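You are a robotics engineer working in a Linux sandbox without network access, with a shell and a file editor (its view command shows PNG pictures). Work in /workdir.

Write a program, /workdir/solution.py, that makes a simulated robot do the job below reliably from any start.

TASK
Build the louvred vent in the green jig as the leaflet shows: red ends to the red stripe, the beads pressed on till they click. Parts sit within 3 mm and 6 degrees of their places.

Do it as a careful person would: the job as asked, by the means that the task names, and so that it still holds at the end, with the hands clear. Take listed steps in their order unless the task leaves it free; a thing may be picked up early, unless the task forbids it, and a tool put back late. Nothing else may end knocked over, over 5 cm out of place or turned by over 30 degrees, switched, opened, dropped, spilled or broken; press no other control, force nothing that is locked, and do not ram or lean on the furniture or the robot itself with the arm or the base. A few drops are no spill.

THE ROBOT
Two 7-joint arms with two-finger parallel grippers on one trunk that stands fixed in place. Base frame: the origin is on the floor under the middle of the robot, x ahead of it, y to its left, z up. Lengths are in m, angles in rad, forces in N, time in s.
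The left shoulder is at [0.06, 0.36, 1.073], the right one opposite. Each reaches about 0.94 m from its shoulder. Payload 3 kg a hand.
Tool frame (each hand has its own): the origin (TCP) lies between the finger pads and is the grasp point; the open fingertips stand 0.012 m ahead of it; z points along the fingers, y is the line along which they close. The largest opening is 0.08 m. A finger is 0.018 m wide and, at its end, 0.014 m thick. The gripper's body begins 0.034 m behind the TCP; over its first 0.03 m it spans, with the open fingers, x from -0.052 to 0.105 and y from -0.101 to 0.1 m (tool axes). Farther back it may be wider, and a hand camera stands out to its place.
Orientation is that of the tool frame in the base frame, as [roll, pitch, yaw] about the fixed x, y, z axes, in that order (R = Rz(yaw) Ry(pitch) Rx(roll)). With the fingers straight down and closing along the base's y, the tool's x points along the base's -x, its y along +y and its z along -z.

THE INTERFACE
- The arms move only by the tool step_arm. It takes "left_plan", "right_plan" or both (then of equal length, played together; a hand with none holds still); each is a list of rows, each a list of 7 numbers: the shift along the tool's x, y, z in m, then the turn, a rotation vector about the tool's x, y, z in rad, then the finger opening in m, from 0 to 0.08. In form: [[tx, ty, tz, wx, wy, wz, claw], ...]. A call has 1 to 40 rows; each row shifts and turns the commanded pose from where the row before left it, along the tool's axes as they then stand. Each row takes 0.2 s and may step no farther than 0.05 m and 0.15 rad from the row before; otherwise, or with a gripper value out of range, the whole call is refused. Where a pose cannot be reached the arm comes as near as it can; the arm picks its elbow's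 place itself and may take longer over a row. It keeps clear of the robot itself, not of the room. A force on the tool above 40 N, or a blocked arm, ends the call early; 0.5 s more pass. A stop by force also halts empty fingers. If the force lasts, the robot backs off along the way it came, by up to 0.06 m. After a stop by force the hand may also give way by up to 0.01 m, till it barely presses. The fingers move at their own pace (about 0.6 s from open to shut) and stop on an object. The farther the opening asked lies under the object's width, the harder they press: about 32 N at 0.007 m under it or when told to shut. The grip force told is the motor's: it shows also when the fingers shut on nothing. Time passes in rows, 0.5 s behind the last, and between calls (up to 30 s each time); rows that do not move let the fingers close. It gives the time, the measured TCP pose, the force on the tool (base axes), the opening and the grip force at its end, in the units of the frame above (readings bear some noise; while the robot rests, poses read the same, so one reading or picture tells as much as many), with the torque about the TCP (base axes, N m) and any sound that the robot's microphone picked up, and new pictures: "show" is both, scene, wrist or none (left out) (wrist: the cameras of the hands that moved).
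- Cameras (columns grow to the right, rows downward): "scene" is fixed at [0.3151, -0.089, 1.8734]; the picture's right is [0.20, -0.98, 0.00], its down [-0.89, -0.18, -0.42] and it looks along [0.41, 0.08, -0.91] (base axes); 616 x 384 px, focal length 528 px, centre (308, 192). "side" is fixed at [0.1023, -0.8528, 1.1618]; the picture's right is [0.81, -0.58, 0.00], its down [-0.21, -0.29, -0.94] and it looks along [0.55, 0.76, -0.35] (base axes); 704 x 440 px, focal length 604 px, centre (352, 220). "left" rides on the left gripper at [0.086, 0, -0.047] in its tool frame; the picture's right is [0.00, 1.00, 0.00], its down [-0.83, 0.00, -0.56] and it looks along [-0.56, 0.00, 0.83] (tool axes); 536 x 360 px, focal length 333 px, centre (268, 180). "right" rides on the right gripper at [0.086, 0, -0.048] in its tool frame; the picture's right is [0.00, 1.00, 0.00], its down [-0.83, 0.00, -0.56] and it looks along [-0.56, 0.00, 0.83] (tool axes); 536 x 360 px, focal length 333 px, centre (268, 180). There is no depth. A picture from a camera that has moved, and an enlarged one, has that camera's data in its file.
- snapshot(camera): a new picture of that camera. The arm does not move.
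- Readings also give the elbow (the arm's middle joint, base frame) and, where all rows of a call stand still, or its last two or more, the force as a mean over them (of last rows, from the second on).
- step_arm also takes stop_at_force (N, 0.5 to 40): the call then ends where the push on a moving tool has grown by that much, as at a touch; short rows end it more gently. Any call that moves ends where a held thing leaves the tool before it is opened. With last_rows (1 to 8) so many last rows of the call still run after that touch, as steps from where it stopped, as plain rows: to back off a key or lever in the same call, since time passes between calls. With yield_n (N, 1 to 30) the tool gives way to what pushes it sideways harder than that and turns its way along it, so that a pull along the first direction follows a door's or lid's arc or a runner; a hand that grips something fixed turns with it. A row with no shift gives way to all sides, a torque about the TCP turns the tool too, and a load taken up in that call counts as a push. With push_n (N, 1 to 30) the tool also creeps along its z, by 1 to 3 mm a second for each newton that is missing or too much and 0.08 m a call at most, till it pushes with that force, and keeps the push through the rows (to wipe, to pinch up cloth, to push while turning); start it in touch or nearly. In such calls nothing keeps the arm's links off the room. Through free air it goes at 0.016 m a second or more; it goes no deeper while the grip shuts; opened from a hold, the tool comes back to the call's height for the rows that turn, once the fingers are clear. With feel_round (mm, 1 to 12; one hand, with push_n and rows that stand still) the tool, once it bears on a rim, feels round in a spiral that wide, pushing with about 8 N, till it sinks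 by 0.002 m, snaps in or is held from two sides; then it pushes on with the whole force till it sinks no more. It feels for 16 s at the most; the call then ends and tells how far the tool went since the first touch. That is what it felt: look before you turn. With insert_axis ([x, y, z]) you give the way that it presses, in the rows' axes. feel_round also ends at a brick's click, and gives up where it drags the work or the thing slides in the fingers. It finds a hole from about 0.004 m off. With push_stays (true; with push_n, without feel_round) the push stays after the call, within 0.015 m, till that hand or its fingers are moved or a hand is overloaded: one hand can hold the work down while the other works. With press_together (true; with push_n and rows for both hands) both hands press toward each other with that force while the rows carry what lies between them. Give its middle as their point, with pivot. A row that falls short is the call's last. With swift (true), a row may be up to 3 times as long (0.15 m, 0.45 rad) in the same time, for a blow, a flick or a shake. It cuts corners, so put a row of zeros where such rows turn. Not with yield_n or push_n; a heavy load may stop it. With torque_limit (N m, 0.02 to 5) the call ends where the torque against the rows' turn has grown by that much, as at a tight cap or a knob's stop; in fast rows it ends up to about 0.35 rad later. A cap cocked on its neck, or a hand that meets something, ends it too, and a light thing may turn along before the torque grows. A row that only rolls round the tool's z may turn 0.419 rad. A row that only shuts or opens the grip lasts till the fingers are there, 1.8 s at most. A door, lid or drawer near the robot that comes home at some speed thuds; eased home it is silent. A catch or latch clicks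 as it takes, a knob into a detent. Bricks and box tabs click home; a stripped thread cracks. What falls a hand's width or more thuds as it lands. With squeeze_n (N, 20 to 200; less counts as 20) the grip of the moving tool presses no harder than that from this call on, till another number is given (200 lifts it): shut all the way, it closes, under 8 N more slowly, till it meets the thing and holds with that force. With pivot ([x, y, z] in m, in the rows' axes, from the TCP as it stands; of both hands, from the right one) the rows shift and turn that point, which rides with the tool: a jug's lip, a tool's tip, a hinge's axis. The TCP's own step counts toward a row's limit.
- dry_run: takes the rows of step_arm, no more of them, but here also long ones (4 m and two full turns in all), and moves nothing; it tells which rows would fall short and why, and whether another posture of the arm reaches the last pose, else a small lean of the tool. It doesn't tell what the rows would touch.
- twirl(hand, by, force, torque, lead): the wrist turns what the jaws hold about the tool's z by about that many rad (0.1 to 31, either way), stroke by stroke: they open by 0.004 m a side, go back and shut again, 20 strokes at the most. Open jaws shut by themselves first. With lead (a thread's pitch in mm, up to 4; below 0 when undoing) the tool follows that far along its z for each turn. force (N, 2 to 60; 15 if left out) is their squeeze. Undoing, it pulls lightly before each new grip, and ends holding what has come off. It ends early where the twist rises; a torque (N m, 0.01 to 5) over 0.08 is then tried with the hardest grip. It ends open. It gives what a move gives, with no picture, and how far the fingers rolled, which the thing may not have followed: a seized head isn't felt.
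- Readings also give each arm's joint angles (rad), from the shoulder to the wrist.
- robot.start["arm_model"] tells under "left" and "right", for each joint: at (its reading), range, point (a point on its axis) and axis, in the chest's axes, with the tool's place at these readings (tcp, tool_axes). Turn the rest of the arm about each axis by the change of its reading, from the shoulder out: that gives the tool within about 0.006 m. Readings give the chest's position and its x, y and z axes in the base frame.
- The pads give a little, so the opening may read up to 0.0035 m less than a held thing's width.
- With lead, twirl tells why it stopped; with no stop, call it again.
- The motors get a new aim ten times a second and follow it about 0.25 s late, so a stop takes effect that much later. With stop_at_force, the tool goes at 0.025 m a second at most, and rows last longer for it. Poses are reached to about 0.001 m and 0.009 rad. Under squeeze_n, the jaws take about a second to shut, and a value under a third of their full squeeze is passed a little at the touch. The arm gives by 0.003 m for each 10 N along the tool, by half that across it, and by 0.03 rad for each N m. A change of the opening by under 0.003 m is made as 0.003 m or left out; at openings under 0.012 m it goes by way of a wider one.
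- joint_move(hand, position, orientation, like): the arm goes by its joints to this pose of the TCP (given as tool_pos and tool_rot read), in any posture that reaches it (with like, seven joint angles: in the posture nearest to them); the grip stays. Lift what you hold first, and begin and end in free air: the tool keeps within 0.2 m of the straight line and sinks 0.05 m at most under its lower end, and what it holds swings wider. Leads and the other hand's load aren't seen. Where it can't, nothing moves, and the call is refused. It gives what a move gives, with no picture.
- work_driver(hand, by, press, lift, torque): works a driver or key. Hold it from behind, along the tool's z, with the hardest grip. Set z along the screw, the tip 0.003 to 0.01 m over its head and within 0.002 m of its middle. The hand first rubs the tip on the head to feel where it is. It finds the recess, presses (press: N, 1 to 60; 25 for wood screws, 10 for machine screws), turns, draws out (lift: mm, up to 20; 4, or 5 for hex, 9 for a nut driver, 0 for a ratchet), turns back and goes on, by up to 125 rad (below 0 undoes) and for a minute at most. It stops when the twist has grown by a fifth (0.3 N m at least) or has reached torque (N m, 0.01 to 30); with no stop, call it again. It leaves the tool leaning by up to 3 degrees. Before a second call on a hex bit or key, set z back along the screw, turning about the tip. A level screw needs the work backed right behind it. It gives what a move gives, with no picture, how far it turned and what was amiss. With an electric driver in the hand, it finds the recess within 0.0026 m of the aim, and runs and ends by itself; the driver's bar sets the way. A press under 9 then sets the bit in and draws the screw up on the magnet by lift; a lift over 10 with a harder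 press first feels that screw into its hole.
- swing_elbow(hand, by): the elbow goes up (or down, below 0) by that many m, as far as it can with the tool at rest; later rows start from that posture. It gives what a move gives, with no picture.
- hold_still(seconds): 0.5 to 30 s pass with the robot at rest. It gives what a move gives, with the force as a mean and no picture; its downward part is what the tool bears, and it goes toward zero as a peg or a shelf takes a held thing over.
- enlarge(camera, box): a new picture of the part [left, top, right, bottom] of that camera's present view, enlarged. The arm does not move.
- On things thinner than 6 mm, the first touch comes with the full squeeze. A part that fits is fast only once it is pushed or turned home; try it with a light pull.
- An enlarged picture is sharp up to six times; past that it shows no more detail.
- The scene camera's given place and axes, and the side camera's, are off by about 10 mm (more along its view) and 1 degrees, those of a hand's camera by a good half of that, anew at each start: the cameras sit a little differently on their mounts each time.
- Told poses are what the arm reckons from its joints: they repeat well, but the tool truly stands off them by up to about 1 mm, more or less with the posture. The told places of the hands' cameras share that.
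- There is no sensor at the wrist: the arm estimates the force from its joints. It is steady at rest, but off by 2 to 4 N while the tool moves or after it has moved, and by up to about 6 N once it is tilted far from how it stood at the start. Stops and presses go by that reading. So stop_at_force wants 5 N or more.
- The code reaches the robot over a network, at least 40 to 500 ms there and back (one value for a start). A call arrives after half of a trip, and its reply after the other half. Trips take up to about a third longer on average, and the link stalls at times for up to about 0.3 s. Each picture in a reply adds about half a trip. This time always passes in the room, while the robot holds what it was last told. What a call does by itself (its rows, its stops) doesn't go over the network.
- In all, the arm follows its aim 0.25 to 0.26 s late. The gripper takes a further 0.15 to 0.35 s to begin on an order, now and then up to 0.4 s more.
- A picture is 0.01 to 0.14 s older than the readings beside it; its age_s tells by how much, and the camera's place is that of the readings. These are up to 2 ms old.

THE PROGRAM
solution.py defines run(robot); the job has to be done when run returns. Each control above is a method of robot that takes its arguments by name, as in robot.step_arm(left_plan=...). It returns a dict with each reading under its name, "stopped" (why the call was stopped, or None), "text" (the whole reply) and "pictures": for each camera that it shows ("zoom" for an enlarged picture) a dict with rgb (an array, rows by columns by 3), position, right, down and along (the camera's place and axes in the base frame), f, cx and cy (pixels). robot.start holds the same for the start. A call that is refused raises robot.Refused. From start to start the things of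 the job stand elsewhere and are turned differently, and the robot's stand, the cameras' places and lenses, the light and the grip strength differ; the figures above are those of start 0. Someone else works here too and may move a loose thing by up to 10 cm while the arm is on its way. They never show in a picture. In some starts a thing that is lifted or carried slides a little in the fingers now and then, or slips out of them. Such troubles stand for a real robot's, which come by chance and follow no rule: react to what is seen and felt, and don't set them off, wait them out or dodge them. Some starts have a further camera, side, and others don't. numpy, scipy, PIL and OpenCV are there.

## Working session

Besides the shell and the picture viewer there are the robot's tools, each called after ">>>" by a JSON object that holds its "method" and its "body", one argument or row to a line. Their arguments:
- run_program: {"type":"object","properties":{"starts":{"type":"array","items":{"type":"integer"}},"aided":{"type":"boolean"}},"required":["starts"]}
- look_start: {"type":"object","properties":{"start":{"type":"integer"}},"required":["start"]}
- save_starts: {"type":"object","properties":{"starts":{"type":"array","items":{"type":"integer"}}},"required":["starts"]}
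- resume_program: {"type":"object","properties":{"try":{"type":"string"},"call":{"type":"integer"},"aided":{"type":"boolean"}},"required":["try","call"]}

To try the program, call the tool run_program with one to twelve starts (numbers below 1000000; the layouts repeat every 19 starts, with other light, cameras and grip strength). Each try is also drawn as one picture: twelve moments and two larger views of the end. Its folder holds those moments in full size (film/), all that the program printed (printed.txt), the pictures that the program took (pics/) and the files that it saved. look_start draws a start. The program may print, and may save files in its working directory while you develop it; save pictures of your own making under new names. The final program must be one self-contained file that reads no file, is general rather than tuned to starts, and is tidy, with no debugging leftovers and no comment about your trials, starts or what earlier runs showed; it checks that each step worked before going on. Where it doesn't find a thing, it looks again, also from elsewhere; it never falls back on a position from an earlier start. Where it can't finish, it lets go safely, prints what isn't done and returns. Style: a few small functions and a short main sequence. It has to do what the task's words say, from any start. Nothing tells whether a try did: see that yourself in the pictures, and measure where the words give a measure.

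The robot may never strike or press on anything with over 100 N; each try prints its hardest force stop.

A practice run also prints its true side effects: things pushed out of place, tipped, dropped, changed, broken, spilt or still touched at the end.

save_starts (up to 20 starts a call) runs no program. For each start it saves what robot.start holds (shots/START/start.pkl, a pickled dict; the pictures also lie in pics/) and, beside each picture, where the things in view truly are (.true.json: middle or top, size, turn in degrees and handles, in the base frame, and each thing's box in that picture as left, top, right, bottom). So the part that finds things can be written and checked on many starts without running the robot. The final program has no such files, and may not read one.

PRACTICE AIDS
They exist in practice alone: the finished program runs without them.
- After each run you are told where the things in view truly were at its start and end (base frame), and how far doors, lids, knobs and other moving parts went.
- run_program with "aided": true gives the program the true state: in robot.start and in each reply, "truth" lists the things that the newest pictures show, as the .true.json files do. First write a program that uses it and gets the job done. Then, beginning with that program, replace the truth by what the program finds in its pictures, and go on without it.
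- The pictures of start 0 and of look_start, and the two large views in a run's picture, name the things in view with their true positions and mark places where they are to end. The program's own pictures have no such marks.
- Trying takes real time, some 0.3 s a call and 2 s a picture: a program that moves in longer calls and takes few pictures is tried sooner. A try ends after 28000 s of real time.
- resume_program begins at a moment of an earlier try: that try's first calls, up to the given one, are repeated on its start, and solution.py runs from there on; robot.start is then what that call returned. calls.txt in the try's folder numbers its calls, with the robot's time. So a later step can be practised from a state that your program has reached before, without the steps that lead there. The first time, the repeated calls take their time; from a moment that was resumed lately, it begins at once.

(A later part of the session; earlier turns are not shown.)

>>> {"method": "run_program", "body": {
  "starts": [101,102,103,104,105,106,107,108,109,110,111,112]
}}

```text
start 101: the program ran to its end; ended at 847 s after 438 calls; force stops 0; side effects: none; picture: runs/062_start101/film.png
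truly, at the start (base frame, m): near stile middle [0.752, -0.338, 0.751], turned -178.0 degrees; far stile middle [0.689, -0.406, 0.751], turned -173.0 degrees; end rail middle [0.796, 0.234, 0.747], turned 179.0 degrees; end rail middle [0.896, 0.105, 0.747], turned -167.0 degrees; louvre slat middle [0.655, 0.255, 0.751], turned -90.0 degrees; louvre slat middle [0.655, 0.219, 0.751], turned -90.0 degrees; louvre slat middle [0.655, 0.183, 0.751], turned -90.0 degrees; louvre slat middle [0.655, 0.147, 0.751], turned -90.0 degrees; louvre slat middle [0.655, 0.111, 0.751], turned -90.0 degrees; louvre slat middle [0.655, 0.075, 0.751], turned -90.0 degrees; face bead middle [0.843, -0.504, 0.728], turned 3.0 degrees; face bead middle [0.769, -0.639, 0.728], turned -10.0 degrees
truly, at the end (base frame, m): near stile middle [0.622, -0.151, 0.761], turned -90.0 degrees; far stile middle [0.798, -0.15, 0.761], turned -90.0 degrees; end rail middle [0.71, -0.016, 0.757], turned -90.0 degrees; end rail middle [0.71, -0.284, 0.757], turned 90.0 degrees; louvre slat middle [0.709, -0.06, 0.76], turned 90.0 degrees; louvre slat middle [0.71, -0.095, 0.76], turned -90.0 degrees; louvre slat middle [0.711, -0.131, 0.76], turned -90.0 degrees; louvre slat middle [0.71, -0.167, 0.76], turned -90.0 degrees; louvre slat middle [0.71, -0.203, 0.76], turned -90.0 degrees; louvre slat middle [0.71, -0.24, 0.76], turned -90.0 degrees; face bead middle [0.802, -0.15, 0.789], turned 90.0 degrees; face bead middle [0.618, -0.151, 0.789], turned 90.0 degrees
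Trouble: the right hand missed the bead.
The vent is built.

start 102: the program ran to its end; ended at 858 s after 453 calls; force stops 0; side effects: none; picture: runs/062_start102/film.png
truly, at the start (base frame, m): near stile middle [0.568, -0.248, 0.751], turned 99.0 degrees; far stile middle [0.857, -0.339, 0.751], turned 174.0 degrees; end rail middle [0.884, 0.392, 0.747], turned -118.0 degrees; end rail middle [0.837, 0.145, 0.747], turned -1.0 degrees; louvre slat middle [0.655, 0.355, 0.751], turned -90.0 degrees; louvre slat middle [0.655, 0.319, 0.751], turned -90.0 degrees; louvre slat middle [0.655, 0.283, 0.751], turned -90.0 degrees; louvre slat middle [0.655, 0.247, 0.751], turned -90.0 degrees; louvre slat middle [0.655, 0.211, 0.751], turned -90.0 degrees; louvre slat middle [0.655, 0.175, 0.751], turned -90.0 degrees; face bead middle [0.821, -0.413, 0.728], turned -177.0 degrees; face bead middle [0.828, -0.483, 0.728], turned -2.0 degrees
truly, at the end (base frame, m): near stile middle [0.622, -0.049, 0.761], turned -90.0 degrees; far stile middle [0.798, -0.049, 0.761], turned -90.0 degrees; end rail middle [0.71, 0.084, 0.757], turned -90.0 degrees; end rail middle [0.71, -0.184, 0.757], turned 90.0 degrees; louvre slat middle [0.709, 0.041, 0.76], turned -90.0 degrees; louvre slat middle [0.71, 0.005, 0.76], turned -90.0 degrees; louvre slat middle [0.711, -0.031, 0.76], turned 90.0 degrees; louvre slat middle [0.709, -0.067, 0.76], turned 90.0 degrees; louvre slat middle [0.712, -0.103, 0.76], turned -90.0 degrees; louvre slat middle [0.711, -0.139, 0.76], turned -90.0 degrees; face bead middle [0.802, -0.049, 0.789], turned -90.0 degrees; face bead middle [0.618, -0.049, 0.789], turned 90.0 degrees
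Trouble: the far stile is not in its place.
The vent is built.

start 103: the program ran to its end; ended at 1063 s after 474 calls; force stops 0; side effects: none; picture: runs/062_start103/film.png
truly, at the start (base frame, m): near stile middle [0.834, -0.202, 0.751], turned -169.0 degrees; far stile middle [0.865, -0.287, 0.751], turned 173.0 degrees; end rail middle [0.916, 0.205, 0.747], turned 141.0 degrees; end rail middle [0.834, 0.376, 0.747], turned -119.0 degrees; louvre slat middle [0.655, 0.405, 0.751], turned -90.0 degrees; louvre slat middle [0.655, 0.369, 0.751], turned -90.0 degrees; louvre slat middle [0.655, 0.333, 0.751], turned -90.0 degrees; louvre slat middle [0.655, 0.297, 0.751], turned -90.0 degrees; louvre slat middle [0.655, 0.261, 0.751], turned -90.0 degrees; louvre slat middle [0.655, 0.225, 0.751], turned -90.0 degrees; face bead middle [0.765, -0.364, 0.728], turned 2.0 degrees; face bead middle [0.806, -0.481, 0.728], turned -176.0 degrees
truly, at the end (base frame, m): near stile middle [0.622, 0.001, 0.761], turned -90.0 degrees; far stile middle [0.798, 0.001, 0.761], turned -90.0 degrees; end rail middle [0.71, -0.134, 0.757], turned 90.0 degrees; end rail middle [0.71, 0.134, 0.757], turned -90.0 degrees; louvre slat middle [0.709, 0.091, 0.76], turned -90.0 degrees; louvre slat middle [0.71, 0.055, 0.76], turned -90.0 degrees; louvre slat middle [0.71, 0.019, 0.76], turned -90.0 degrees; louvre slat middle [0.709, -0.017, 0.76], turned 90.0 degrees; louvre slat middle [0.709, -0.053, 0.76], turned 90.0 degrees; louvre slat middle [0.71, -0.089, 0.76], turned -90.0 degrees; face bead middle [0.802, 0.001, 0.789], turned 90.0 degrees; face bead middle [0.618, 0.001, 0.789], turned -90.0 degrees
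The vent is built.

start 104: the program ran to its end; ended at 819 s after 401 calls; force stops 0; side effects: none; picture: runs/062_start104/film.png
truly, at the start (base frame, m): near stile middle [0.74, -0.228, 0.751], turned -2.0 degrees; far stile middle [0.792, -0.293, 0.751], turned 3.0 degrees; end rail middle [0.675, 0.467, 0.747], turned 83.0 degrees; end rail middle [0.795, 0.332, 0.747], turned 163.0 degrees; louvre slat middle [0.655, 0.405, 0.751], turned -90.0 degrees; louvre slat middle [0.655, 0.369, 0.751], turned -90.0 degrees; louvre slat middle [0.655, 0.333, 0.751], turned -90.0 degrees; louvre slat middle [0.655, 0.297, 0.751], turned -90.0 degrees; louvre slat middle [0.655, 0.261, 0.751], turned -90.0 degrees; louvre slat middle [0.655, 0.225, 0.751], turned -90.0 degrees; face bead middle [0.76, -0.359, 0.728], turned 3.0 degrees; face bead middle [0.732, -0.488, 0.728], turned 28.0 degrees
truly, at the end (base frame, m): near stile middle [0.622, 0.001, 0.761], turned -90.0 degrees; far stile middle [0.798, 0.001, 0.761], turned -90.0 degrees; end rail middle [0.71, 0.134, 0.757], turned 90.0 degrees; end rail middle [0.71, -0.134, 0.757], turned -90.0 degrees; louvre slat middle [0.71, 0.091, 0.76], turned -90.0 degrees; louvre slat middle [0.71, 0.055, 0.76], turned -90.0 degrees; louvre slat middle [0.709, 0.019, 0.76], turned -90.0 degrees; louvre slat middle [0.71, -0.017, 0.76], turned -90.0 degrees; louvre slat middle [0.709, -0.053, 0.76], turned 90.0 degrees; louvre slat middle [0.71, -0.089, 0.76], turned -90.0 degrees; face bead middle [0.802, 0.001, 0.789], turned 90.0 degrees; face bead middle [0.618, 0.001, 0.789], turned 90.0 degrees
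The vent is built.

start 105: the program ran to its end; ended at 828 s after 420 calls; force stops 0; side effects: none; picture: runs/062_start105/film.png
truly, at the start (base frame, m): near stile middle [0.774, -0.285, 0.751], turned -1.0 degrees; far stile middle [0.686, -0.345, 0.751], turned 3.0 degrees; end rail middle [0.807, 0.242, 0.747], turned 9.0 degrees; end rail middle [0.917, 0.266, 0.747], turned -160.0 degrees; louvre slat middle [0.655, 0.355, 0.751], turned -90.0 degrees; louvre slat middle [0.655, 0.319, 0.751], turned -90.0 degrees; louvre slat middle [0.655, 0.283, 0.751], turned -90.0 degrees; louvre slat middle [0.655, 0.247, 0.751], turned -90.0 degrees; louvre slat middle [0.655, 0.211, 0.751], turned -90.0 degrees; louvre slat middle [0.655, 0.175, 0.751], turned -90.0 degrees; face bead middle [0.767, -0.422, 0.728], turned -3.0 degrees; face bead middle [0.736, -0.496, 0.728], turned 4.0 degrees
truly, at the end (base frame, m): near stile middle [0.622, -0.049, 0.761], turned -90.0 degrees; far stile middle [0.798, -0.049, 0.761], turned -90.0 degrees; end rail middle [0.71, 0.085, 0.757], turned 90.0 degrees; end rail middle [0.71, -0.183, 0.757], turned -90.0 degrees; louvre slat middle [0.71, 0.041, 0.76], turned -90.0 degrees; louvre slat middle [0.709, 0.005, 0.76], turned -90.0 degrees; louvre slat middle [0.71, -0.031, 0.76], turned 90.0 degrees; louvre slat middle [0.71, -0.067, 0.76], turned 90.0 degrees; louvre slat middle [0.711, -0.103, 0.76], turned -90.0 degrees; louvre slat middle [0.711, -0.139, 0.76], turned -90.0 degrees; face bead middle [0.802, -0.049, 0.789], turned 90.0 degrees; face bead middle [0.618, -0.049, 0.789], turned 90.0 degrees
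Trouble: something is in the way of the bead.
The vent is built.

start 106: the program ran to its end; ended at 1086 s after 472 calls; force stops 0; side effects: none; picture: runs/062_start106/film.png
truly, at the start (base frame, m): near stile middle [0.898, -0.273, 0.751], turned 170.0 degrees; far stile middle [0.772, -0.365, 0.751], turned -4.0 degrees; end rail middle [0.782, 0.278, 0.747], turned 12.0 degrees; end rail middle [0.933, 0.312, 0.747], turned 134.0 degrees; louvre slat middle [0.655, 0.355, 0.751], turned -90.0 degrees; louvre slat middle [0.655, 0.319, 0.751], turned -90.0 degrees; louvre slat middle [0.655, 0.283, 0.751], turned -90.0 degrees; louvre slat middle [0.655, 0.247, 0.751], turned -90.0 degrees; louvre slat middle [0.655, 0.211, 0.751], turned -90.0 degrees; louvre slat middle [0.655, 0.175, 0.751], turned -90.0 degrees; face bead middle [0.72, -0.422, 0.728], turned 0.0 degrees; face bead middle [0.71, -0.551, 0.728], turned 6.0 degrees
truly, at the end (base frame, m): near stile middle [0.622, -0.05, 0.761], turned -90.0 degrees; far stile middle [0.798, -0.049, 0.761], turned -90.0 degrees; end rail middle [0.71, 0.084, 0.757], turned 90.0 degrees; end rail middle [0.71, -0.183, 0.757], turned 90.0 degrees; louvre slat middle [0.709, 0.041, 0.76], turned -90.0 degrees; louvre slat middle [0.71, 0.005, 0.76], turned -90.0 degrees; louvre slat middle [0.709, -0.031, 0.76], turned 90.0 degrees; louvre slat middle [0.709, -0.067, 0.76], turned 90.0 degrees; louvre slat middle [0.709, -0.103, 0.76], turned -90.0 degrees; louvre slat middle [0.709, -0.139, 0.76], turned -90.0 degrees; face bead middle [0.802, -0.049, 0.789], turned 90.0 degrees; face bead middle [0.618, -0.05, 0.789], turned 90.0 degrees
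Trouble: the far stile slipped out of the right hand.
Trouble: the bead slipped out of the right hand.
The vent is built.

start 107: the program ran to its end; ended at 1057 s after 480 calls; force stops 0; side effects: none; picture: runs/062_start107/film.png
truly, at the start (base frame, m): near stile middle [0.803, -0.244, 0.751], turned 5.0 degrees; far stile middle [0.747, -0.338, 0.751], turned -15.0 degrees; end rail middle [0.831, 0.416, 0.747], turned 85.0 degrees; end rail middle [0.878, 0.246, 0.747], turned 102.0 degrees; louvre slat middle [0.655, 0.355, 0.751], turned -90.0 degrees; louvre slat middle [0.655, 0.319, 0.751], turned -90.0 degrees; louvre slat middle [0.655, 0.283, 0.751], turned -90.0 degrees; louvre slat middle [0.655, 0.247, 0.751], turned -90.0 degrees; louvre slat middle [0.655, 0.211, 0.751], turned -90.0 degrees; louvre slat middle [0.655, 0.175, 0.751], turned -90.0 degrees; face bead middle [0.716, -0.428, 0.728], turned -2.0 degrees; face bead middle [0.796, -0.545, 0.728], turned 159.0 degrees
truly, at the end (base frame, m): near stile middle [0.622, -0.051, 0.761], turned -90.0 degrees; far stile middle [0.798, -0.05, 0.761], turned -90.0 degrees; end rail middle [0.71, 0.084, 0.757], turned 90.0 degrees; end rail middle [0.711, -0.185, 0.757], turned 90.0 degrees; louvre slat middle [0.71, 0.04, 0.76], turned -90.0 degrees; louvre slat middle [0.711, 0.004, 0.76], turned -90.0 degrees; louvre slat middle [0.71, -0.032, 0.76], turned 90.0 degrees; louvre slat middle [0.709, -0.068, 0.76], turned 90.0 degrees; louvre slat middle [0.711, -0.104, 0.76], turned -90.0 degrees; louvre slat middle [0.711, -0.14, 0.76], turned -90.0 degrees; face bead middle [0.802, -0.05, 0.789], turned 90.0 degrees; face bead middle [0.618, -0.051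, 0.789], turned -90.0 degrees
Trouble: the bead slipped out of the right hand.
The vent is built.

start 108: the program ran to its end; ended at 768 s after 402 calls; force stops 0; side effects: none; picture: runs/062_start108/film.png
truly, at the start (base frame, m): near stile middle [0.815, -0.233, 0.751], turned 15.0 degrees; far stile middle [0.708, -0.363, 0.751], turned 4.0 degrees; end rail middle [0.939, 0.251, 0.747], turned 28.0 degrees; end rail middle [0.826, 0.24, 0.747], turned 7.0 degrees; louvre slat middle [0.655, 0.355, 0.751], turned -90.0 degrees; louvre slat middle [0.655, 0.319, 0.751], turned -90.0 degrees; louvre slat middle [0.655, 0.283, 0.751], turned -90.0 degrees; louvre slat middle [0.655, 0.247, 0.751], turned -90.0 degrees; louvre slat middle [0.655, 0.211, 0.751], turned -90.0 degrees; louvre slat middle [0.655, 0.175, 0.751], turned -90.0 degrees; face bead middle [0.769, -0.449, 0.728], turned -9.0 degrees; face bead middle [0.745, -0.564, 0.728], turned 6.0 degrees
truly, at the end (base frame, m): near stile middle [0.622, -0.049, 0.761], turned -90.0 degrees; far stile middle [0.798, -0.05, 0.761], turned -90.0 degrees; end rail middle [0.71, -0.184, 0.757], turned 90.0 degrees; end rail middle [0.71, 0.084, 0.757], turned 90.0 degrees; louvre slat middle [0.709, 0.041, 0.76], turned -90.0 degrees; louvre slat middle [0.709, 0.005, 0.76], turned -90.0 degrees; louvre slat middle [0.709, -0.031, 0.76], turned 90.0 degrees; louvre slat middle [0.71, -0.067, 0.76], turned 90.0 degrees; louvre slat middle [0.711, -0.103, 0.76], turned -90.0 degrees; louvre slat middle [0.711, -0.139, 0.76], turned -90.0 degrees; face bead middle [0.802, -0.05, 0.789], turned 90.0 degrees; face bead middle [0.618, -0.049, 0.789], turned 90.0 degrees
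The vent is built.

start 109: the program ran to its end; ended at 1528 s after 684 calls; force stops 0; side effects: none; picture: runs/062_start109/film.png
truly, at the start (base frame, m): near stile middle [0.677, -0.233, 0.751], turned -4.0 degrees; far stile middle [0.713, -0.293, 0.751], turned -175.0 degrees; end rail middle [0.889, 0.088, 0.747], turned -23.0 degrees; end rail middle [0.928, 0.34, 0.747], turned -9.0 degrees; louvre slat middle [0.655, 0.405, 0.751], turned -90.0 degrees; louvre slat middle [0.655, 0.369, 0.751], turned -90.0 degrees; louvre slat middle [0.655, 0.333, 0.751], turned -90.0 degrees; louvre slat middle [0.655, 0.297, 0.751], turned -90.0 degrees; louvre slat middle [0.655, 0.261, 0.751], turned -90.0 degrees; louvre slat middle [0.655, 0.225, 0.751], turned -90.0 degrees; face bead middle [0.69, -0.375, 0.728], turned 3.0 degrees; face bead middle [0.76, -0.533, 0.728], turned 10.0 degrees
truly, at the end (base frame, m): near stile middle [0.622, 0.001, 0.761], turned -90.0 degrees; far stile middle [0.798, 0.001, 0.761], turned -90.0 degrees; end rail middle [0.71, -0.134, 0.757], turned 90.0 degrees; end rail middle [0.71, 0.134, 0.757], turned 90.0 degrees; louvre slat middle [0.709, 0.091, 0.76], turned -90.0 degrees; louvre slat middle [0.709, 0.055, 0.76], turned -90.0 degrees; louvre slat middle [0.71, 0.019, 0.76], turned -90.0 degrees; louvre slat middle [0.71, -0.017, 0.76], turned -90.0 degrees; louvre slat middle [0.711, -0.053, 0.76], turned 90.0 degrees; louvre slat middle [0.71, -0.089, 0.76], turned -90.0 degrees; face bead middle [0.802, 0.001, 0.789], turned 90.0 degrees; face bead middle [0.618, 0.001, 0.789], turned 90.0 degrees
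Trouble: the near stile slipped out of the right hand.
Trouble: the end rail does not go in.
Trouble: the slat is not in its place.
The vent is built.

start 110: the program ran to its end; ended at 978 s after 453 calls; force stops 0; side effects: none; picture: runs/062_start110/film.png
truly, at the start (base frame, m): near stile middle [0.765, -0.394, 0.751], turned 167.0 degrees; far stile middle [0.721, -0.47, 0.751], turned -1.0 degrees; end rail middle [0.857, 0.2, 0.747], turned 77.0 degrees; end rail middle [0.853, -0.089, 0.747], turned 175.0 degrees; louvre slat middle [0.655, 0.255, 0.751], turned -90.0 degrees; louvre slat middle [0.655, 0.219, 0.751], turned -90.0 degrees; louvre slat middle [0.655, 0.183, 0.751], turned -90.0 degrees; louvre slat middle [0.655, 0.147, 0.751], turned -90.0 degrees; louvre slat middle [0.655, 0.111, 0.751], turned -90.0 degrees; louvre slat middle [0.655, 0.075, 0.751], turned -90.0 degrees; face bead middle [0.72, -0.522, 0.728], turned 0.0 degrees; face bead middle [0.725, -0.669, 0.728], turned -169.0 degrees
truly, at the end (base frame, m): near stile middle [0.622, -0.15, 0.761], turned -90.0 degrees; far stile middle [0.798, -0.149, 0.761], turned -90.0 degrees; end rail middle [0.71, -0.016, 0.757], turned 90.0 degrees; end rail middle [0.71, -0.284, 0.757], turned 90.0 degrees; louvre slat middle [0.711, -0.059, 0.76], turned 90.0 degrees; louvre slat middle [0.709, -0.095, 0.76], turned -90.0 degrees; louvre slat middle [0.71, -0.131, 0.76], turned -90.0 degrees; louvre slat middle [0.71, -0.167, 0.76], turned -90.0 degrees; louvre slat middle [0.711, -0.203, 0.76], turned -90.0 degrees; louvre slat middle [0.711, -0.239, 0.76], turned -90.0 degrees; face bead middle [0.802, -0.149, 0.789], turned 90.0 degrees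; face bead middle [0.618, -0.15, 0.789], turned -90.0 degrees
The vent is built.

start 111: the program ran to its end; ended at 887 s after 444 calls; force stops 0; side effects: none; picture: runs/062_start111/film.png
truly, at the start (base frame, m): near stile middle [0.877, -0.251, 0.751], turned -10.0 degrees; far stile middle [0.709, -0.322, 0.751], turned 2.0 degrees; end rail middle [0.915, 0.125, 0.747], turned -16.0 degrees; end rail middle [0.838, 0.317, 0.747], turned -19.0 degrees; louvre slat middle [0.655, 0.405, 0.751], turned -90.0 degrees; louvre slat middle [0.655, 0.369, 0.751], turned -90.0 degrees; louvre slat middle [0.655, 0.333, 0.751], turned -90.0 degrees; louvre slat middle [0.655, 0.297, 0.751], turned -90.0 degrees; louvre slat middle [0.655, 0.261, 0.751], turned -90.0 degrees; louvre slat middle [0.655, 0.225, 0.751], turned -90.0 degrees; face bead middle [0.778, -0.384, 0.728], turned 4.0 degrees; face bead middle [0.818, -0.503, 0.728], turned -11.0 degrees
truly, at the end (base frame, m): near stile middle [0.622, 0.0, 0.761], turned -90.0 degrees; far stile middle [0.798, 0.0, 0.761], turned -90.0 degrees; end rail middle [0.71, -0.134, 0.757], turned 90.0 degrees; end rail middle [0.709, 0.134, 0.757], turned -90.0 degrees; louvre slat middle [0.709, 0.091, 0.76], turned -90.0 degrees; louvre slat middle [0.709, 0.055, 0.76], turned -90.0 degrees; louvre slat middle [0.709, 0.019, 0.76], turned -90.0 degrees; louvre slat middle [0.71, -0.017, 0.76], turned -90.0 degrees; louvre slat middle [0.709, -0.053, 0.76], turned 90.0 degrees; louvre slat middle [0.71, -0.089, 0.76], turned -90.0 degrees; face bead middle [0.802, 0.0, 0.789], turned 90.0 degrees; face bead middle [0.618, 0.0, 0.789], turned 90.0 degrees
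The vent is built.

start 112: the program ran to its end; ended at 838 s after 390 calls; force stops 0; side effects: none; picture: runs/062_start112/film.png
truly, at the start (base frame, m): near stile middle [0.886, -0.08, 0.751], turned 77.0 degrees; far stile middle [0.702, -0.272, 0.751], turned 1.0 degrees; end rail middle [0.783, 0.55, 0.747], turned 100.0 degrees; end rail middle [0.895, 0.284, 0.747], turned 130.0 degrees; louvre slat middle [0.655, 0.455, 0.751], turned -90.0 degrees; louvre slat middle [0.655, 0.419, 0.751], turned -90.0 degrees; louvre slat middle [0.655, 0.383, 0.751], turned -90.0 degrees; louvre slat middle [0.655, 0.347, 0.751], turned -90.0 degrees; louvre slat middle [0.655, 0.311, 0.751], turned -90.0 degrees; louvre slat middle [0.655, 0.275, 0.751], turned -90.0 degrees; face bead middle [0.814, -0.343, 0.728], turned 179.0 degrees; face bead middle [0.837, -0.445, 0.728], turned -17.0 degrees
truly, at the end (base frame, m): near stile middle [0.622, 0.051, 0.761], turned -90.0 degrees; far stile middle [0.798, 0.051, 0.761], turned -90.0 degrees; end rail middle [0.71, 0.184, 0.757], turned 90.0 degrees; end rail middle [0.71, -0.084, 0.757], turned 90.0 degrees; louvre slat middle [0.708, 0.141, 0.76], turned -90.0 degrees; louvre slat middle [0.71, 0.105, 0.76], turned -90.0 degrees; louvre slat middle [0.71, 0.069, 0.76], turned -90.0 degrees; louvre slat middle [0.71, 0.033, 0.76], turned -90.0 degrees; louvre slat middle [0.71, -0.003, 0.76], turned -90.0 degrees; louvre slat middle [0.709, -0.039, 0.76], turned -90.0 degrees; face bead middle [0.802, 0.051, 0.789], turned -90.0 degrees; face bead middle [0.618, 0.051, 0.789], turned 90.0 degrees
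The vent is built.
```

```bash
cd /workdir; ls runs/062_start101 runs/062_start101/film | head -40; python3 - <<'E'
import cv2,numpy as np
t=[]
for s in range(101,113):
    im=cv2.imread(f'runs/062_start{s}/film.png'); h=im.shape[0]
    im=cv2.resize(im[600:,:640],(533,333),interpolation=cv2.INTER_AREA); cv2.putText(im,str(s),(5,25),0,0.8,(255,255,0),2); t.append(im)
cv2.imwrite('t_a.png',np.vstack([np.hstack(t[i:i+3]) for i in range(0,12,3)]))
E
cmp solution.py final_062.py && echo same
```

```text
runs/062_start101:
calls.txt
film
film.png
pics
printed.txt
solution.py

runs/062_start101/film:
00_0s.png
01_22s.png
02_71s.png
03_95s.png
04_152s.png
05_198s.png
06_275s.png
07_343s.png
08_474s.png
09_589s.png
10_772s.png
11_847s.png
same
```

View /workdir/t_a.png

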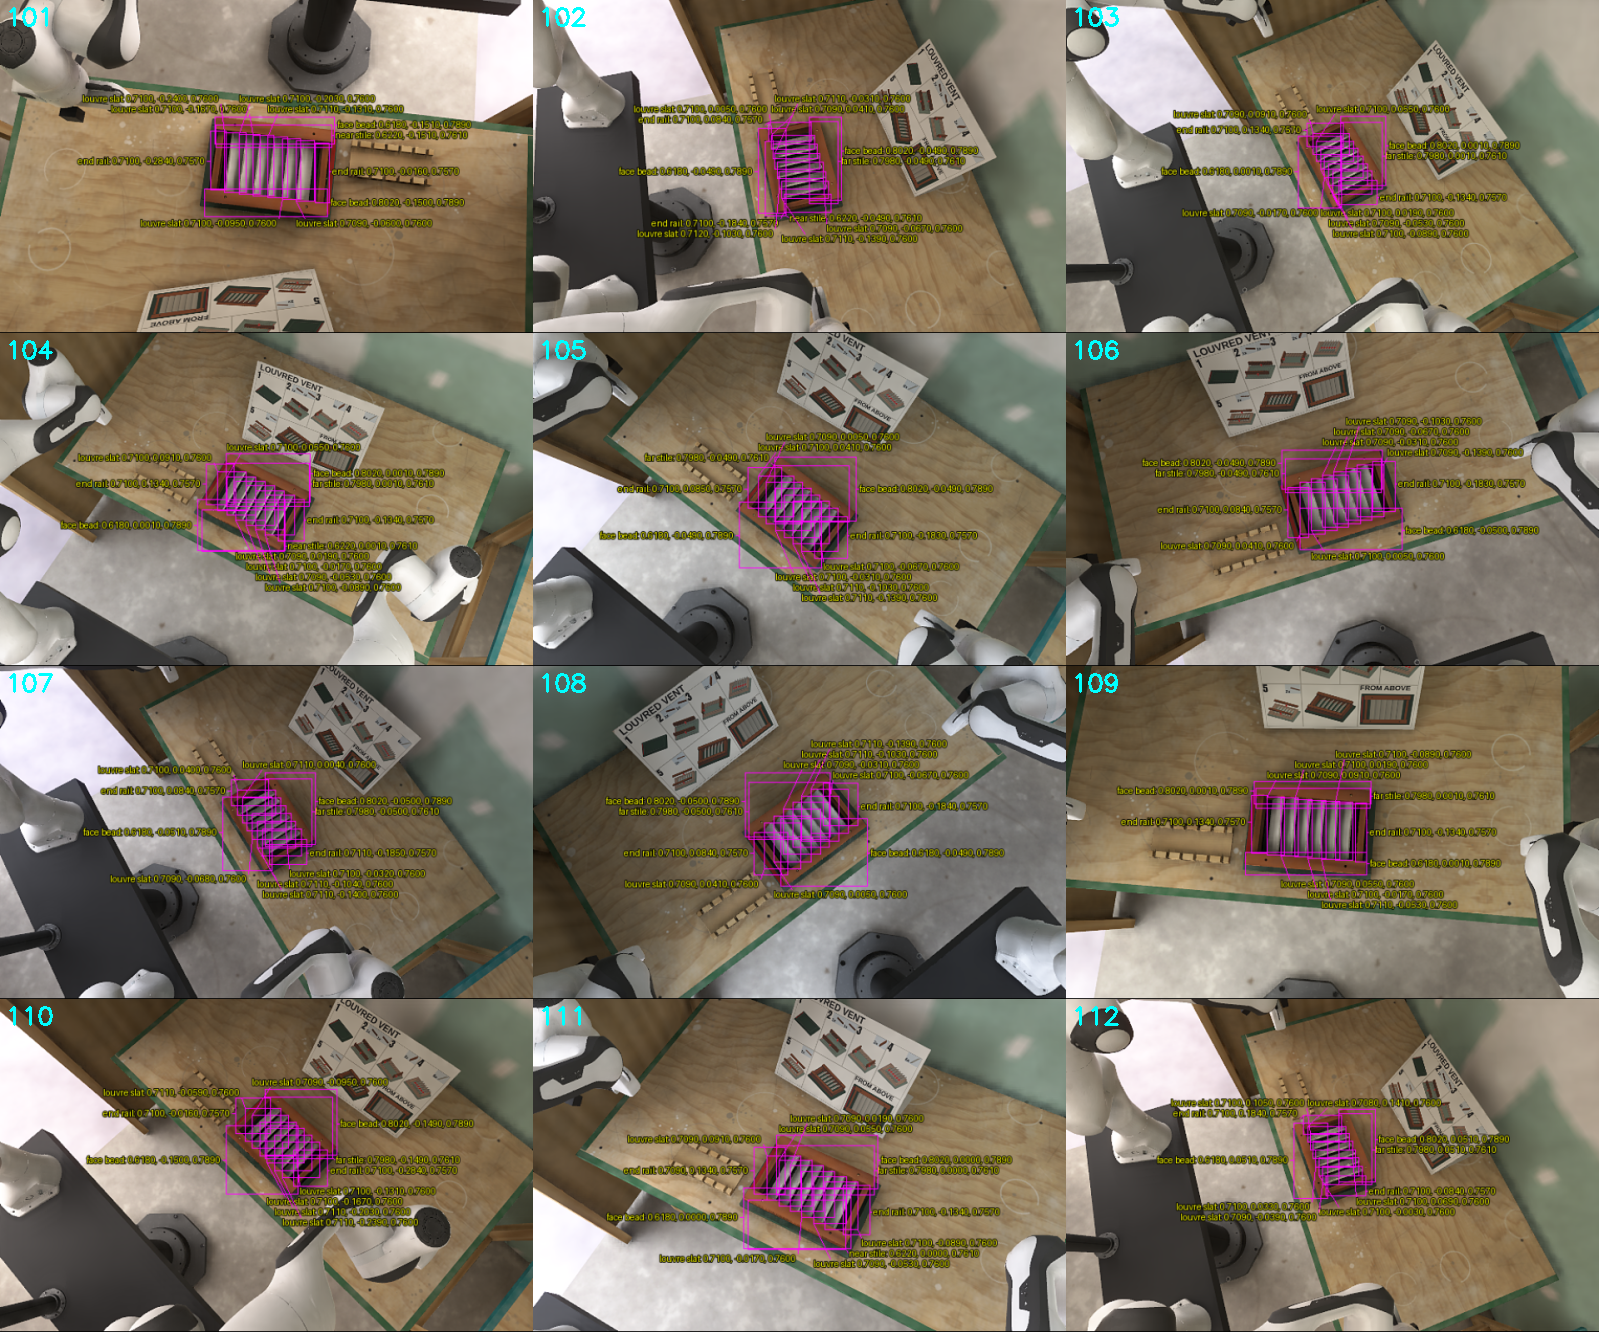

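>>> {"method": "run_program", "body": {
  "starts": [113,114,115,116,117,118,119]
}}

```text
start 113: the program ran to its end; ended at 816 s after 417 calls; force stops 0; side effects: none; picture: runs/063_start113/film.png
truly, at the start (base frame, m): near stile middle [0.834, -0.148, 0.751], turned 13.0 degrees; far stile middle [0.821, -0.287, 0.751], turned -6.0 degrees; end rail middle [0.788, 0.381, 0.747], turned 11.0 degrees; end rail middle [0.923, 0.401, 0.747], turned 149.0 degrees; louvre slat middle [0.655, 0.455, 0.751], turned -90.0 degrees; louvre slat middle [0.655, 0.419, 0.751], turned -90.0 degrees; louvre slat middle [0.655, 0.383, 0.751], turned -90.0 degrees; louvre slat middle [0.655, 0.347, 0.751], turned -90.0 degrees; louvre slat middle [0.655, 0.311, 0.751], turned -90.0 degrees; louvre slat middle [0.655, 0.275, 0.751], turned -90.0 degrees; face bead middle [0.741, -0.511, 0.728], turned -9.0 degrees; face bead middle [0.722, -0.392, 0.728], turned -6.0 degrees
truly, at the end (base frame, m): near stile middle [0.622, 0.051, 0.761], turned -90.0 degrees; far stile middle [0.798, 0.05, 0.761], turned -90.0 degrees; end rail middle [0.71, 0.184, 0.757], turned 90.0 degrees; end rail middle [0.709, -0.084, 0.757], turned 90.0 degrees; louvre slat middle [0.709, 0.141, 0.76], turned -90.0 degrees; louvre slat middle [0.71, 0.105, 0.76], turned -90.0 degrees; louvre slat middle [0.71, 0.069, 0.76], turned -90.0 degrees; louvre slat middle [0.71, 0.033, 0.76], turned -90.0 degrees; louvre slat middle [0.709, -0.003, 0.76], turned -90.0 degrees; louvre slat middle [0.71, -0.039, 0.76], turned -90.0 degrees; face bead middle [0.618, 0.051, 0.789], turned 90.0 degrees; face bead middle [0.802, 0.05, 0.789], turned 90.0 degrees
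The vent is built.

start 114: the program ran to its end; ended at 1373 s after 607 calls; force stops 0; side effects: none; picture: runs/063_start114/film.png
truly, at the start (base frame, m): near stile middle [0.811, -0.19, 0.751], turned -170.0 degrees; far stile middle [0.755, -0.275, 0.751], turned 1.0 degrees; end rail middle [0.906, 0.091, 0.747], turned 36.0 degrees; end rail middle [0.81, 0.398, 0.747], turned -30.0 degrees; louvre slat middle [0.655, 0.455, 0.751], turned -90.0 degrees; louvre slat middle [0.655, 0.419, 0.751], turned -90.0 degrees; louvre slat middle [0.655, 0.383, 0.751], turned -90.0 degrees; louvre slat middle [0.655, 0.347, 0.751], turned -90.0 degrees; louvre slat middle [0.655, 0.311, 0.751], turned -90.0 degrees; louvre slat middle [0.655, 0.275, 0.751], turned -90.0 degrees; face bead middle [0.72, -0.322, 0.728], turned 0.0 degrees; face bead middle [0.788, -0.459, 0.728], turned 36.0 degrees
truly, at the end (base frame, m): 
Trouble: the far stile slipped out of the left hand.
Trouble: the near stile is not in its place.
Trouble: the end rail slipped out of the left hand.
Trouble: the slat slipped out of the left hand.
The vent is built.

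start 115: the program ran to its end; ended at 737 s after 370 calls; force stops 0; side effects: none; picture: runs/063_start115/film.png
truly, at the start (base frame, m): near stile middle [0.741, -0.212, 0.751], turned 8.0 degrees; far stile middle [0.679, -0.287, 0.751], turned 3.0 degrees; end rail middle [0.82, 0.437, 0.747], turned 143.0 degrees; end rail middle [0.835, 0.218, 0.747], turned 2.0 degrees; louvre slat middle [0.655, 0.405, 0.751], turned -90.0 degrees; louvre slat middle [0.655, 0.369, 0.751], turned -90.0 degrees; louvre slat middle [0.655, 0.333, 0.751], turned -90.0 degrees; louvre slat middle [0.655, 0.297, 0.751], turned -90.0 degrees; louvre slat middle [0.655, 0.261, 0.751], turned -90.0 degrees; louvre slat middle [0.655, 0.225, 0.751], turned -90.0 degrees; face bead middle [0.753, -0.361, 0.728], turned -2.0 degrees; face bead middle [0.699, -0.484, 0.728], turned -178.0 degrees
truly, at the end (base frame, m): near stile middle [0.622, 0.001, 0.761], turned -90.0 degrees; far stile middle [0.798, 0.0, 0.761], turned -90.0 degrees; end rail middle [0.71, 0.134, 0.757], turned 90.0 degrees; end rail middle [0.71, -0.133, 0.757], turned 90.0 degrees; louvre slat middle [0.71, 0.091, 0.76], turned -90.0 degrees; louvre slat middle [0.71, 0.055, 0.76], turned -90.0 degrees; louvre slat middle [0.709, 0.019, 0.76], turned -90.0 degrees; louvre slat middle [0.711, -0.017, 0.76], turned -90.0 degrees; louvre slat middle [0.709, -0.053, 0.76], turned -90.0 degrees; louvre slat middle [0.709, -0.089, 0.76], turned -90.0 degrees; face bead middle [0.802, 0.0, 0.789], turned 90.0 degrees; face bead middle [0.618, 0.001, 0.789], turned -90.0 degrees
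The vent is built.

start 116: the program ran to its end; ended at 832 s after 391 calls; force stops 0; side effects: none; picture: runs/063_start116/film.png
truly, at the start (base frame, m): near stile middle [0.824, -0.358, 0.751], turned -9.0 degrees; far stile middle [0.79, -0.443, 0.751], turned -2.0 degrees; end rail middle [0.787, 0.251, 0.747], turned -3.0 degrees; end rail middle [0.843, 0.037, 0.747], turned 178.0 degrees; louvre slat middle [0.655, 0.255, 0.751], turned -90.0 degrees; louvre slat middle [0.655, 0.219, 0.751], turned -90.0 degrees; louvre slat middle [0.655, 0.183, 0.751], turned -90.0 degrees; louvre slat middle [0.655, 0.147, 0.751], turned -90.0 degrees; louvre slat middle [0.655, 0.111, 0.751], turned -90.0 degrees; louvre slat middle [0.655, 0.075, 0.751], turned -90.0 degrees; face bead middle [0.73, -0.517, 0.728], turned -9.0 degrees; face bead middle [0.696, -0.648, 0.728], turned 177.0 degrees
truly, at the end (base frame, m): near stile middle [0.622, -0.15, 0.761], turned -90.0 degrees; far stile middle [0.798, -0.149, 0.761], turned -90.0 degrees; end rail middle [0.71, -0.016, 0.757], turned 90.0 degrees; end rail middle [0.71, -0.284, 0.757], turned 90.0 degrees; louvre slat middle [0.709, -0.059, 0.76], turned 90.0 degrees; louvre slat middle [0.711, -0.095, 0.76], turned -90.0 degrees; louvre slat middle [0.711, -0.131, 0.76], turned -90.0 degrees; louvre slat middle [0.71, -0.167, 0.76], turned -90.0 degrees; louvre slat middle [0.71, -0.203, 0.76], turned -90.0 degrees; louvre slat middle [0.711, -0.239, 0.76], turned -90.0 degrees; face bead middle [0.802, -0.149, 0.789], turned 90.0 degrees; face bead middle [0.618, -0.15, 0.789], turned -90.0 degrees
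The vent is built.

start 117: the program ran to its end; ended at 978 s after 485 calls; force stops 0; side effects: none; picture: runs/063_start117/film.png
truly, at the start (base frame, m): near stile middle [0.727, -0.265, 0.751], turned -16.0 degrees; far stile middle [0.685, -0.364, 0.751], turned 2.0 degrees; end rail middle [0.694, 0.416, 0.747], turned -103.0 degrees; end rail middle [0.915, 0.201, 0.747], turned -162.0 degrees; louvre slat middle [0.655, 0.355, 0.751], turned -90.0 degrees; louvre slat middle [0.655, 0.319, 0.751], turned -90.0 degrees; louvre slat middle [0.655, 0.283, 0.751], turned -90.0 degrees; louvre slat middle [0.655, 0.247, 0.751], turned -90.0 degrees; louvre slat middle [0.655, 0.211, 0.751], turned -90.0 degrees; louvre slat middle [0.655, 0.175, 0.751], turned -90.0 degrees; face bead middle [0.776, -0.457, 0.728], turned -6.0 degrees; face bead middle [0.742, -0.551, 0.728], turned 9.0 degrees
truly, at the end (base frame, m): near stile middle [0.622, -0.049, 0.761], turned -90.0 degrees; far stile middle [0.798, -0.05, 0.761], turned -90.0 degrees; end rail middle [0.71, 0.084, 0.757], turned -90.0 degrees; end rail middle [0.71, -0.184, 0.757], turned -90.0 degrees; louvre slat middle [0.708, 0.041, 0.76], turned -90.0 degrees; louvre slat middle [0.709, 0.005, 0.76], turned -90.0 degrees; louvre slat middle [0.709, -0.031, 0.76], turned 90.0 degrees; louvre slat middle [0.709, -0.067, 0.76], turned 90.0 degrees; louvre slat middle [0.709, -0.103, 0.76], turned -90.0 degrees; louvre slat middle [0.71, -0.139, 0.76], turned -90.0 degrees; face bead middle [0.802, -0.05, 0.789], turned 90.0 degrees; face bead middle [0.618, -0.049, 0.789], turned 90.0 degrees
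Trouble: the bead slipped out of the right hand.
Trouble: the bead slipped out of the right hand.
The vent is built.

start 118: the program ran to its end; ended at 868 s after 424 calls; force stops 0; side effects: none; picture: runs/063_start118/film.png
truly, at the start (base frame, m): near stile middle [0.772, -0.287, 0.751], turned 4.0 degrees; far stile middle [0.711, -0.42, 0.751], turned -3.0 degrees; end rail middle [0.855, 0.039, 0.747], turned 19.0 degrees; end rail middle [0.686, 0.411, 0.747], turned -144.0 degrees; louvre slat middle [0.655, 0.305, 0.751], turned -90.0 degrees; louvre slat middle [0.655, 0.269, 0.751], turned -90.0 degrees; louvre slat middle [0.655, 0.233, 0.751], turned -90.0 degrees; louvre slat middle [0.655, 0.197, 0.751], turned -90.0 degrees; louvre slat middle [0.655, 0.161, 0.751], turned -90.0 degrees; louvre slat middle [0.655, 0.125, 0.751], turned -90.0 degrees; face bead middle [0.751, -0.611, 0.728], turned -56.0 degrees; face bead middle [0.701, -0.357, 0.728], turned -176.0 degrees
truly, at the end (base frame, m): near stile middle [0.622, -0.099, 0.761], turned -90.0 degrees; far stile middle [0.798, -0.099, 0.761], turned -90.0 degrees; end rail middle [0.71, -0.233, 0.757], turned -90.0 degrees; end rail middle [0.71, 0.034, 0.757], turned -90.0 degrees; louvre slat middle [0.709, -0.009, 0.76], turned -90.0 degrees; louvre slat middle [0.708, -0.045, 0.76], turned 90.0 degrees; louvre slat middle [0.71, -0.081, 0.76], turned -90.0 degrees; louvre slat middle [0.71, -0.117, 0.76], turned -90.0 degrees; louvre slat middle [0.709, -0.153, 0.76], turned -90.0 degrees; louvre slat middle [0.71, -0.189, 0.76], turned -90.0 degrees; face bead middle [0.618, -0.099, 0.789], turned 90.0 degrees; face bead middle [0.802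, -0.099, 0.789], turned -90.0 degrees
The vent is built.

start 119: the program ran to its end; ended at 927 s after 400 calls; force stops 0; side effects: none; picture: runs/063_start119/film.png
truly, at the start (base frame, m): near stile middle [0.7, -0.295, 0.751], turned 1.0 degrees; far stile middle [0.69, -0.354, 0.751], turned 179.0 degrees; end rail middle [0.852, -0.008, 0.747], turned -1.0 degrees; end rail middle [0.856, 0.311, 0.747], turned 34.0 degrees; louvre slat middle [0.655, 0.355, 0.751], turned -90.0 degrees; louvre slat middle [0.655, 0.319, 0.751], turned -90.0 degrees; louvre slat middle [0.655, 0.283, 0.751], turned -90.0 degrees; louvre slat middle [0.655, 0.247, 0.751], turned -90.0 degrees; louvre slat middle [0.655, 0.211, 0.751], turned -90.0 degrees; louvre slat middle [0.655, 0.175, 0.751], turned -90.0 degrees; face bead middle [0.755, -0.414, 0.728], turned 5.0 degrees; face bead middle [0.716, -0.523, 0.728], turned -19.0 degrees
truly, at the end (base frame, m): near stile middle [0.622, -0.049, 0.761], turned -90.0 degrees; far stile middle [0.798, -0.049, 0.761], turned -90.0 degrees; end rail middle [0.71, -0.184, 0.757], turned -90.0 degrees; end rail middle [0.71, 0.084, 0.757], turned 90.0 degrees; louvre slat middle [0.71, 0.041, 0.76], turned -90.0 degrees; louvre slat middle [0.709, 0.005, 0.76], turned -90.0 degrees; louvre slat middle [0.709, -0.031, 0.76], turned 90.0 degrees; louvre slat middle [0.711, -0.067, 0.76], turned 90.0 degrees; louvre slat middle [0.71, -0.103, 0.76], turned -90.0 degrees; louvre slat middle [0.71, -0.139, 0.76], turned -90.0 degrees; face bead middle [0.802, -0.049, 0.789], turned 90.0 degrees; face bead middle [0.618, -0.049, 0.789], turned 90.0 degrees
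The vent is built.
```

```bash
cd /workdir; ls runs/063_start114/pics | tail -8; tail -22 runs/063_start114/calls.txt; python3 - <<'E'
import cv2,numpy as np,glob
t=[]
for s in (113,115,116,117,118,119):
    im=cv2.imread(f'runs/063_start{s}/film.png')
    im=cv2.resize(im[600:,:640],(533,333),interpolation=cv2.INTER_AREA); cv2.putText(im,str(s),(5,25),0,0.8,(255,255,0),2); t.append(im)
cv2.imwrite('t_a.png',np.vstack([np.hstack(t[i:i+3]) for i in range(0,6,3)]))
f=sorted(glob.glob('runs/063_start114/pics/*.png'))[-2:]; print(f)
cv2.imwrite('t_b.png',np.hstack([cv2.resize(cv2.imread(x),None,fx=1.5,fy=1.5,interpolation=cv2.INTER_CUBIC) for x in f]))
E
```

```text
643_right.json
643_right.png
647_right.json
647_right.png
651_right.json
651_right.png
653_right.json
653_right.png
586 1326.8 s step_arm
587 1327.1 s snapshot
588 1328.9 s step_arm
589 1330.0 s step_arm
590 1332.7 s step_arm
591 1332.9 s snapshot
592 1335.4 s step_arm
593 1337.3 s step_arm
594 1341.8 s step_arm
595 1342.0 s snapshot
596 1345.5 s step_arm
597 1345.8 s snapshot
598 1350.9 s step_arm
599 1355.5 s step_arm
600 1359.4 s step_arm
601 1360.8 s step_arm
602 1362.5 s hold_still
603 1363.8 s step_arm
604 1366.8 s step_arm
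605 1371.2 s step_arm
606 1372.3 s step_arm
607 1373.2 s step_arm
['runs/063_start114/pics/651_right.png', 'runs/063_start114/pics/653_right.png']
```

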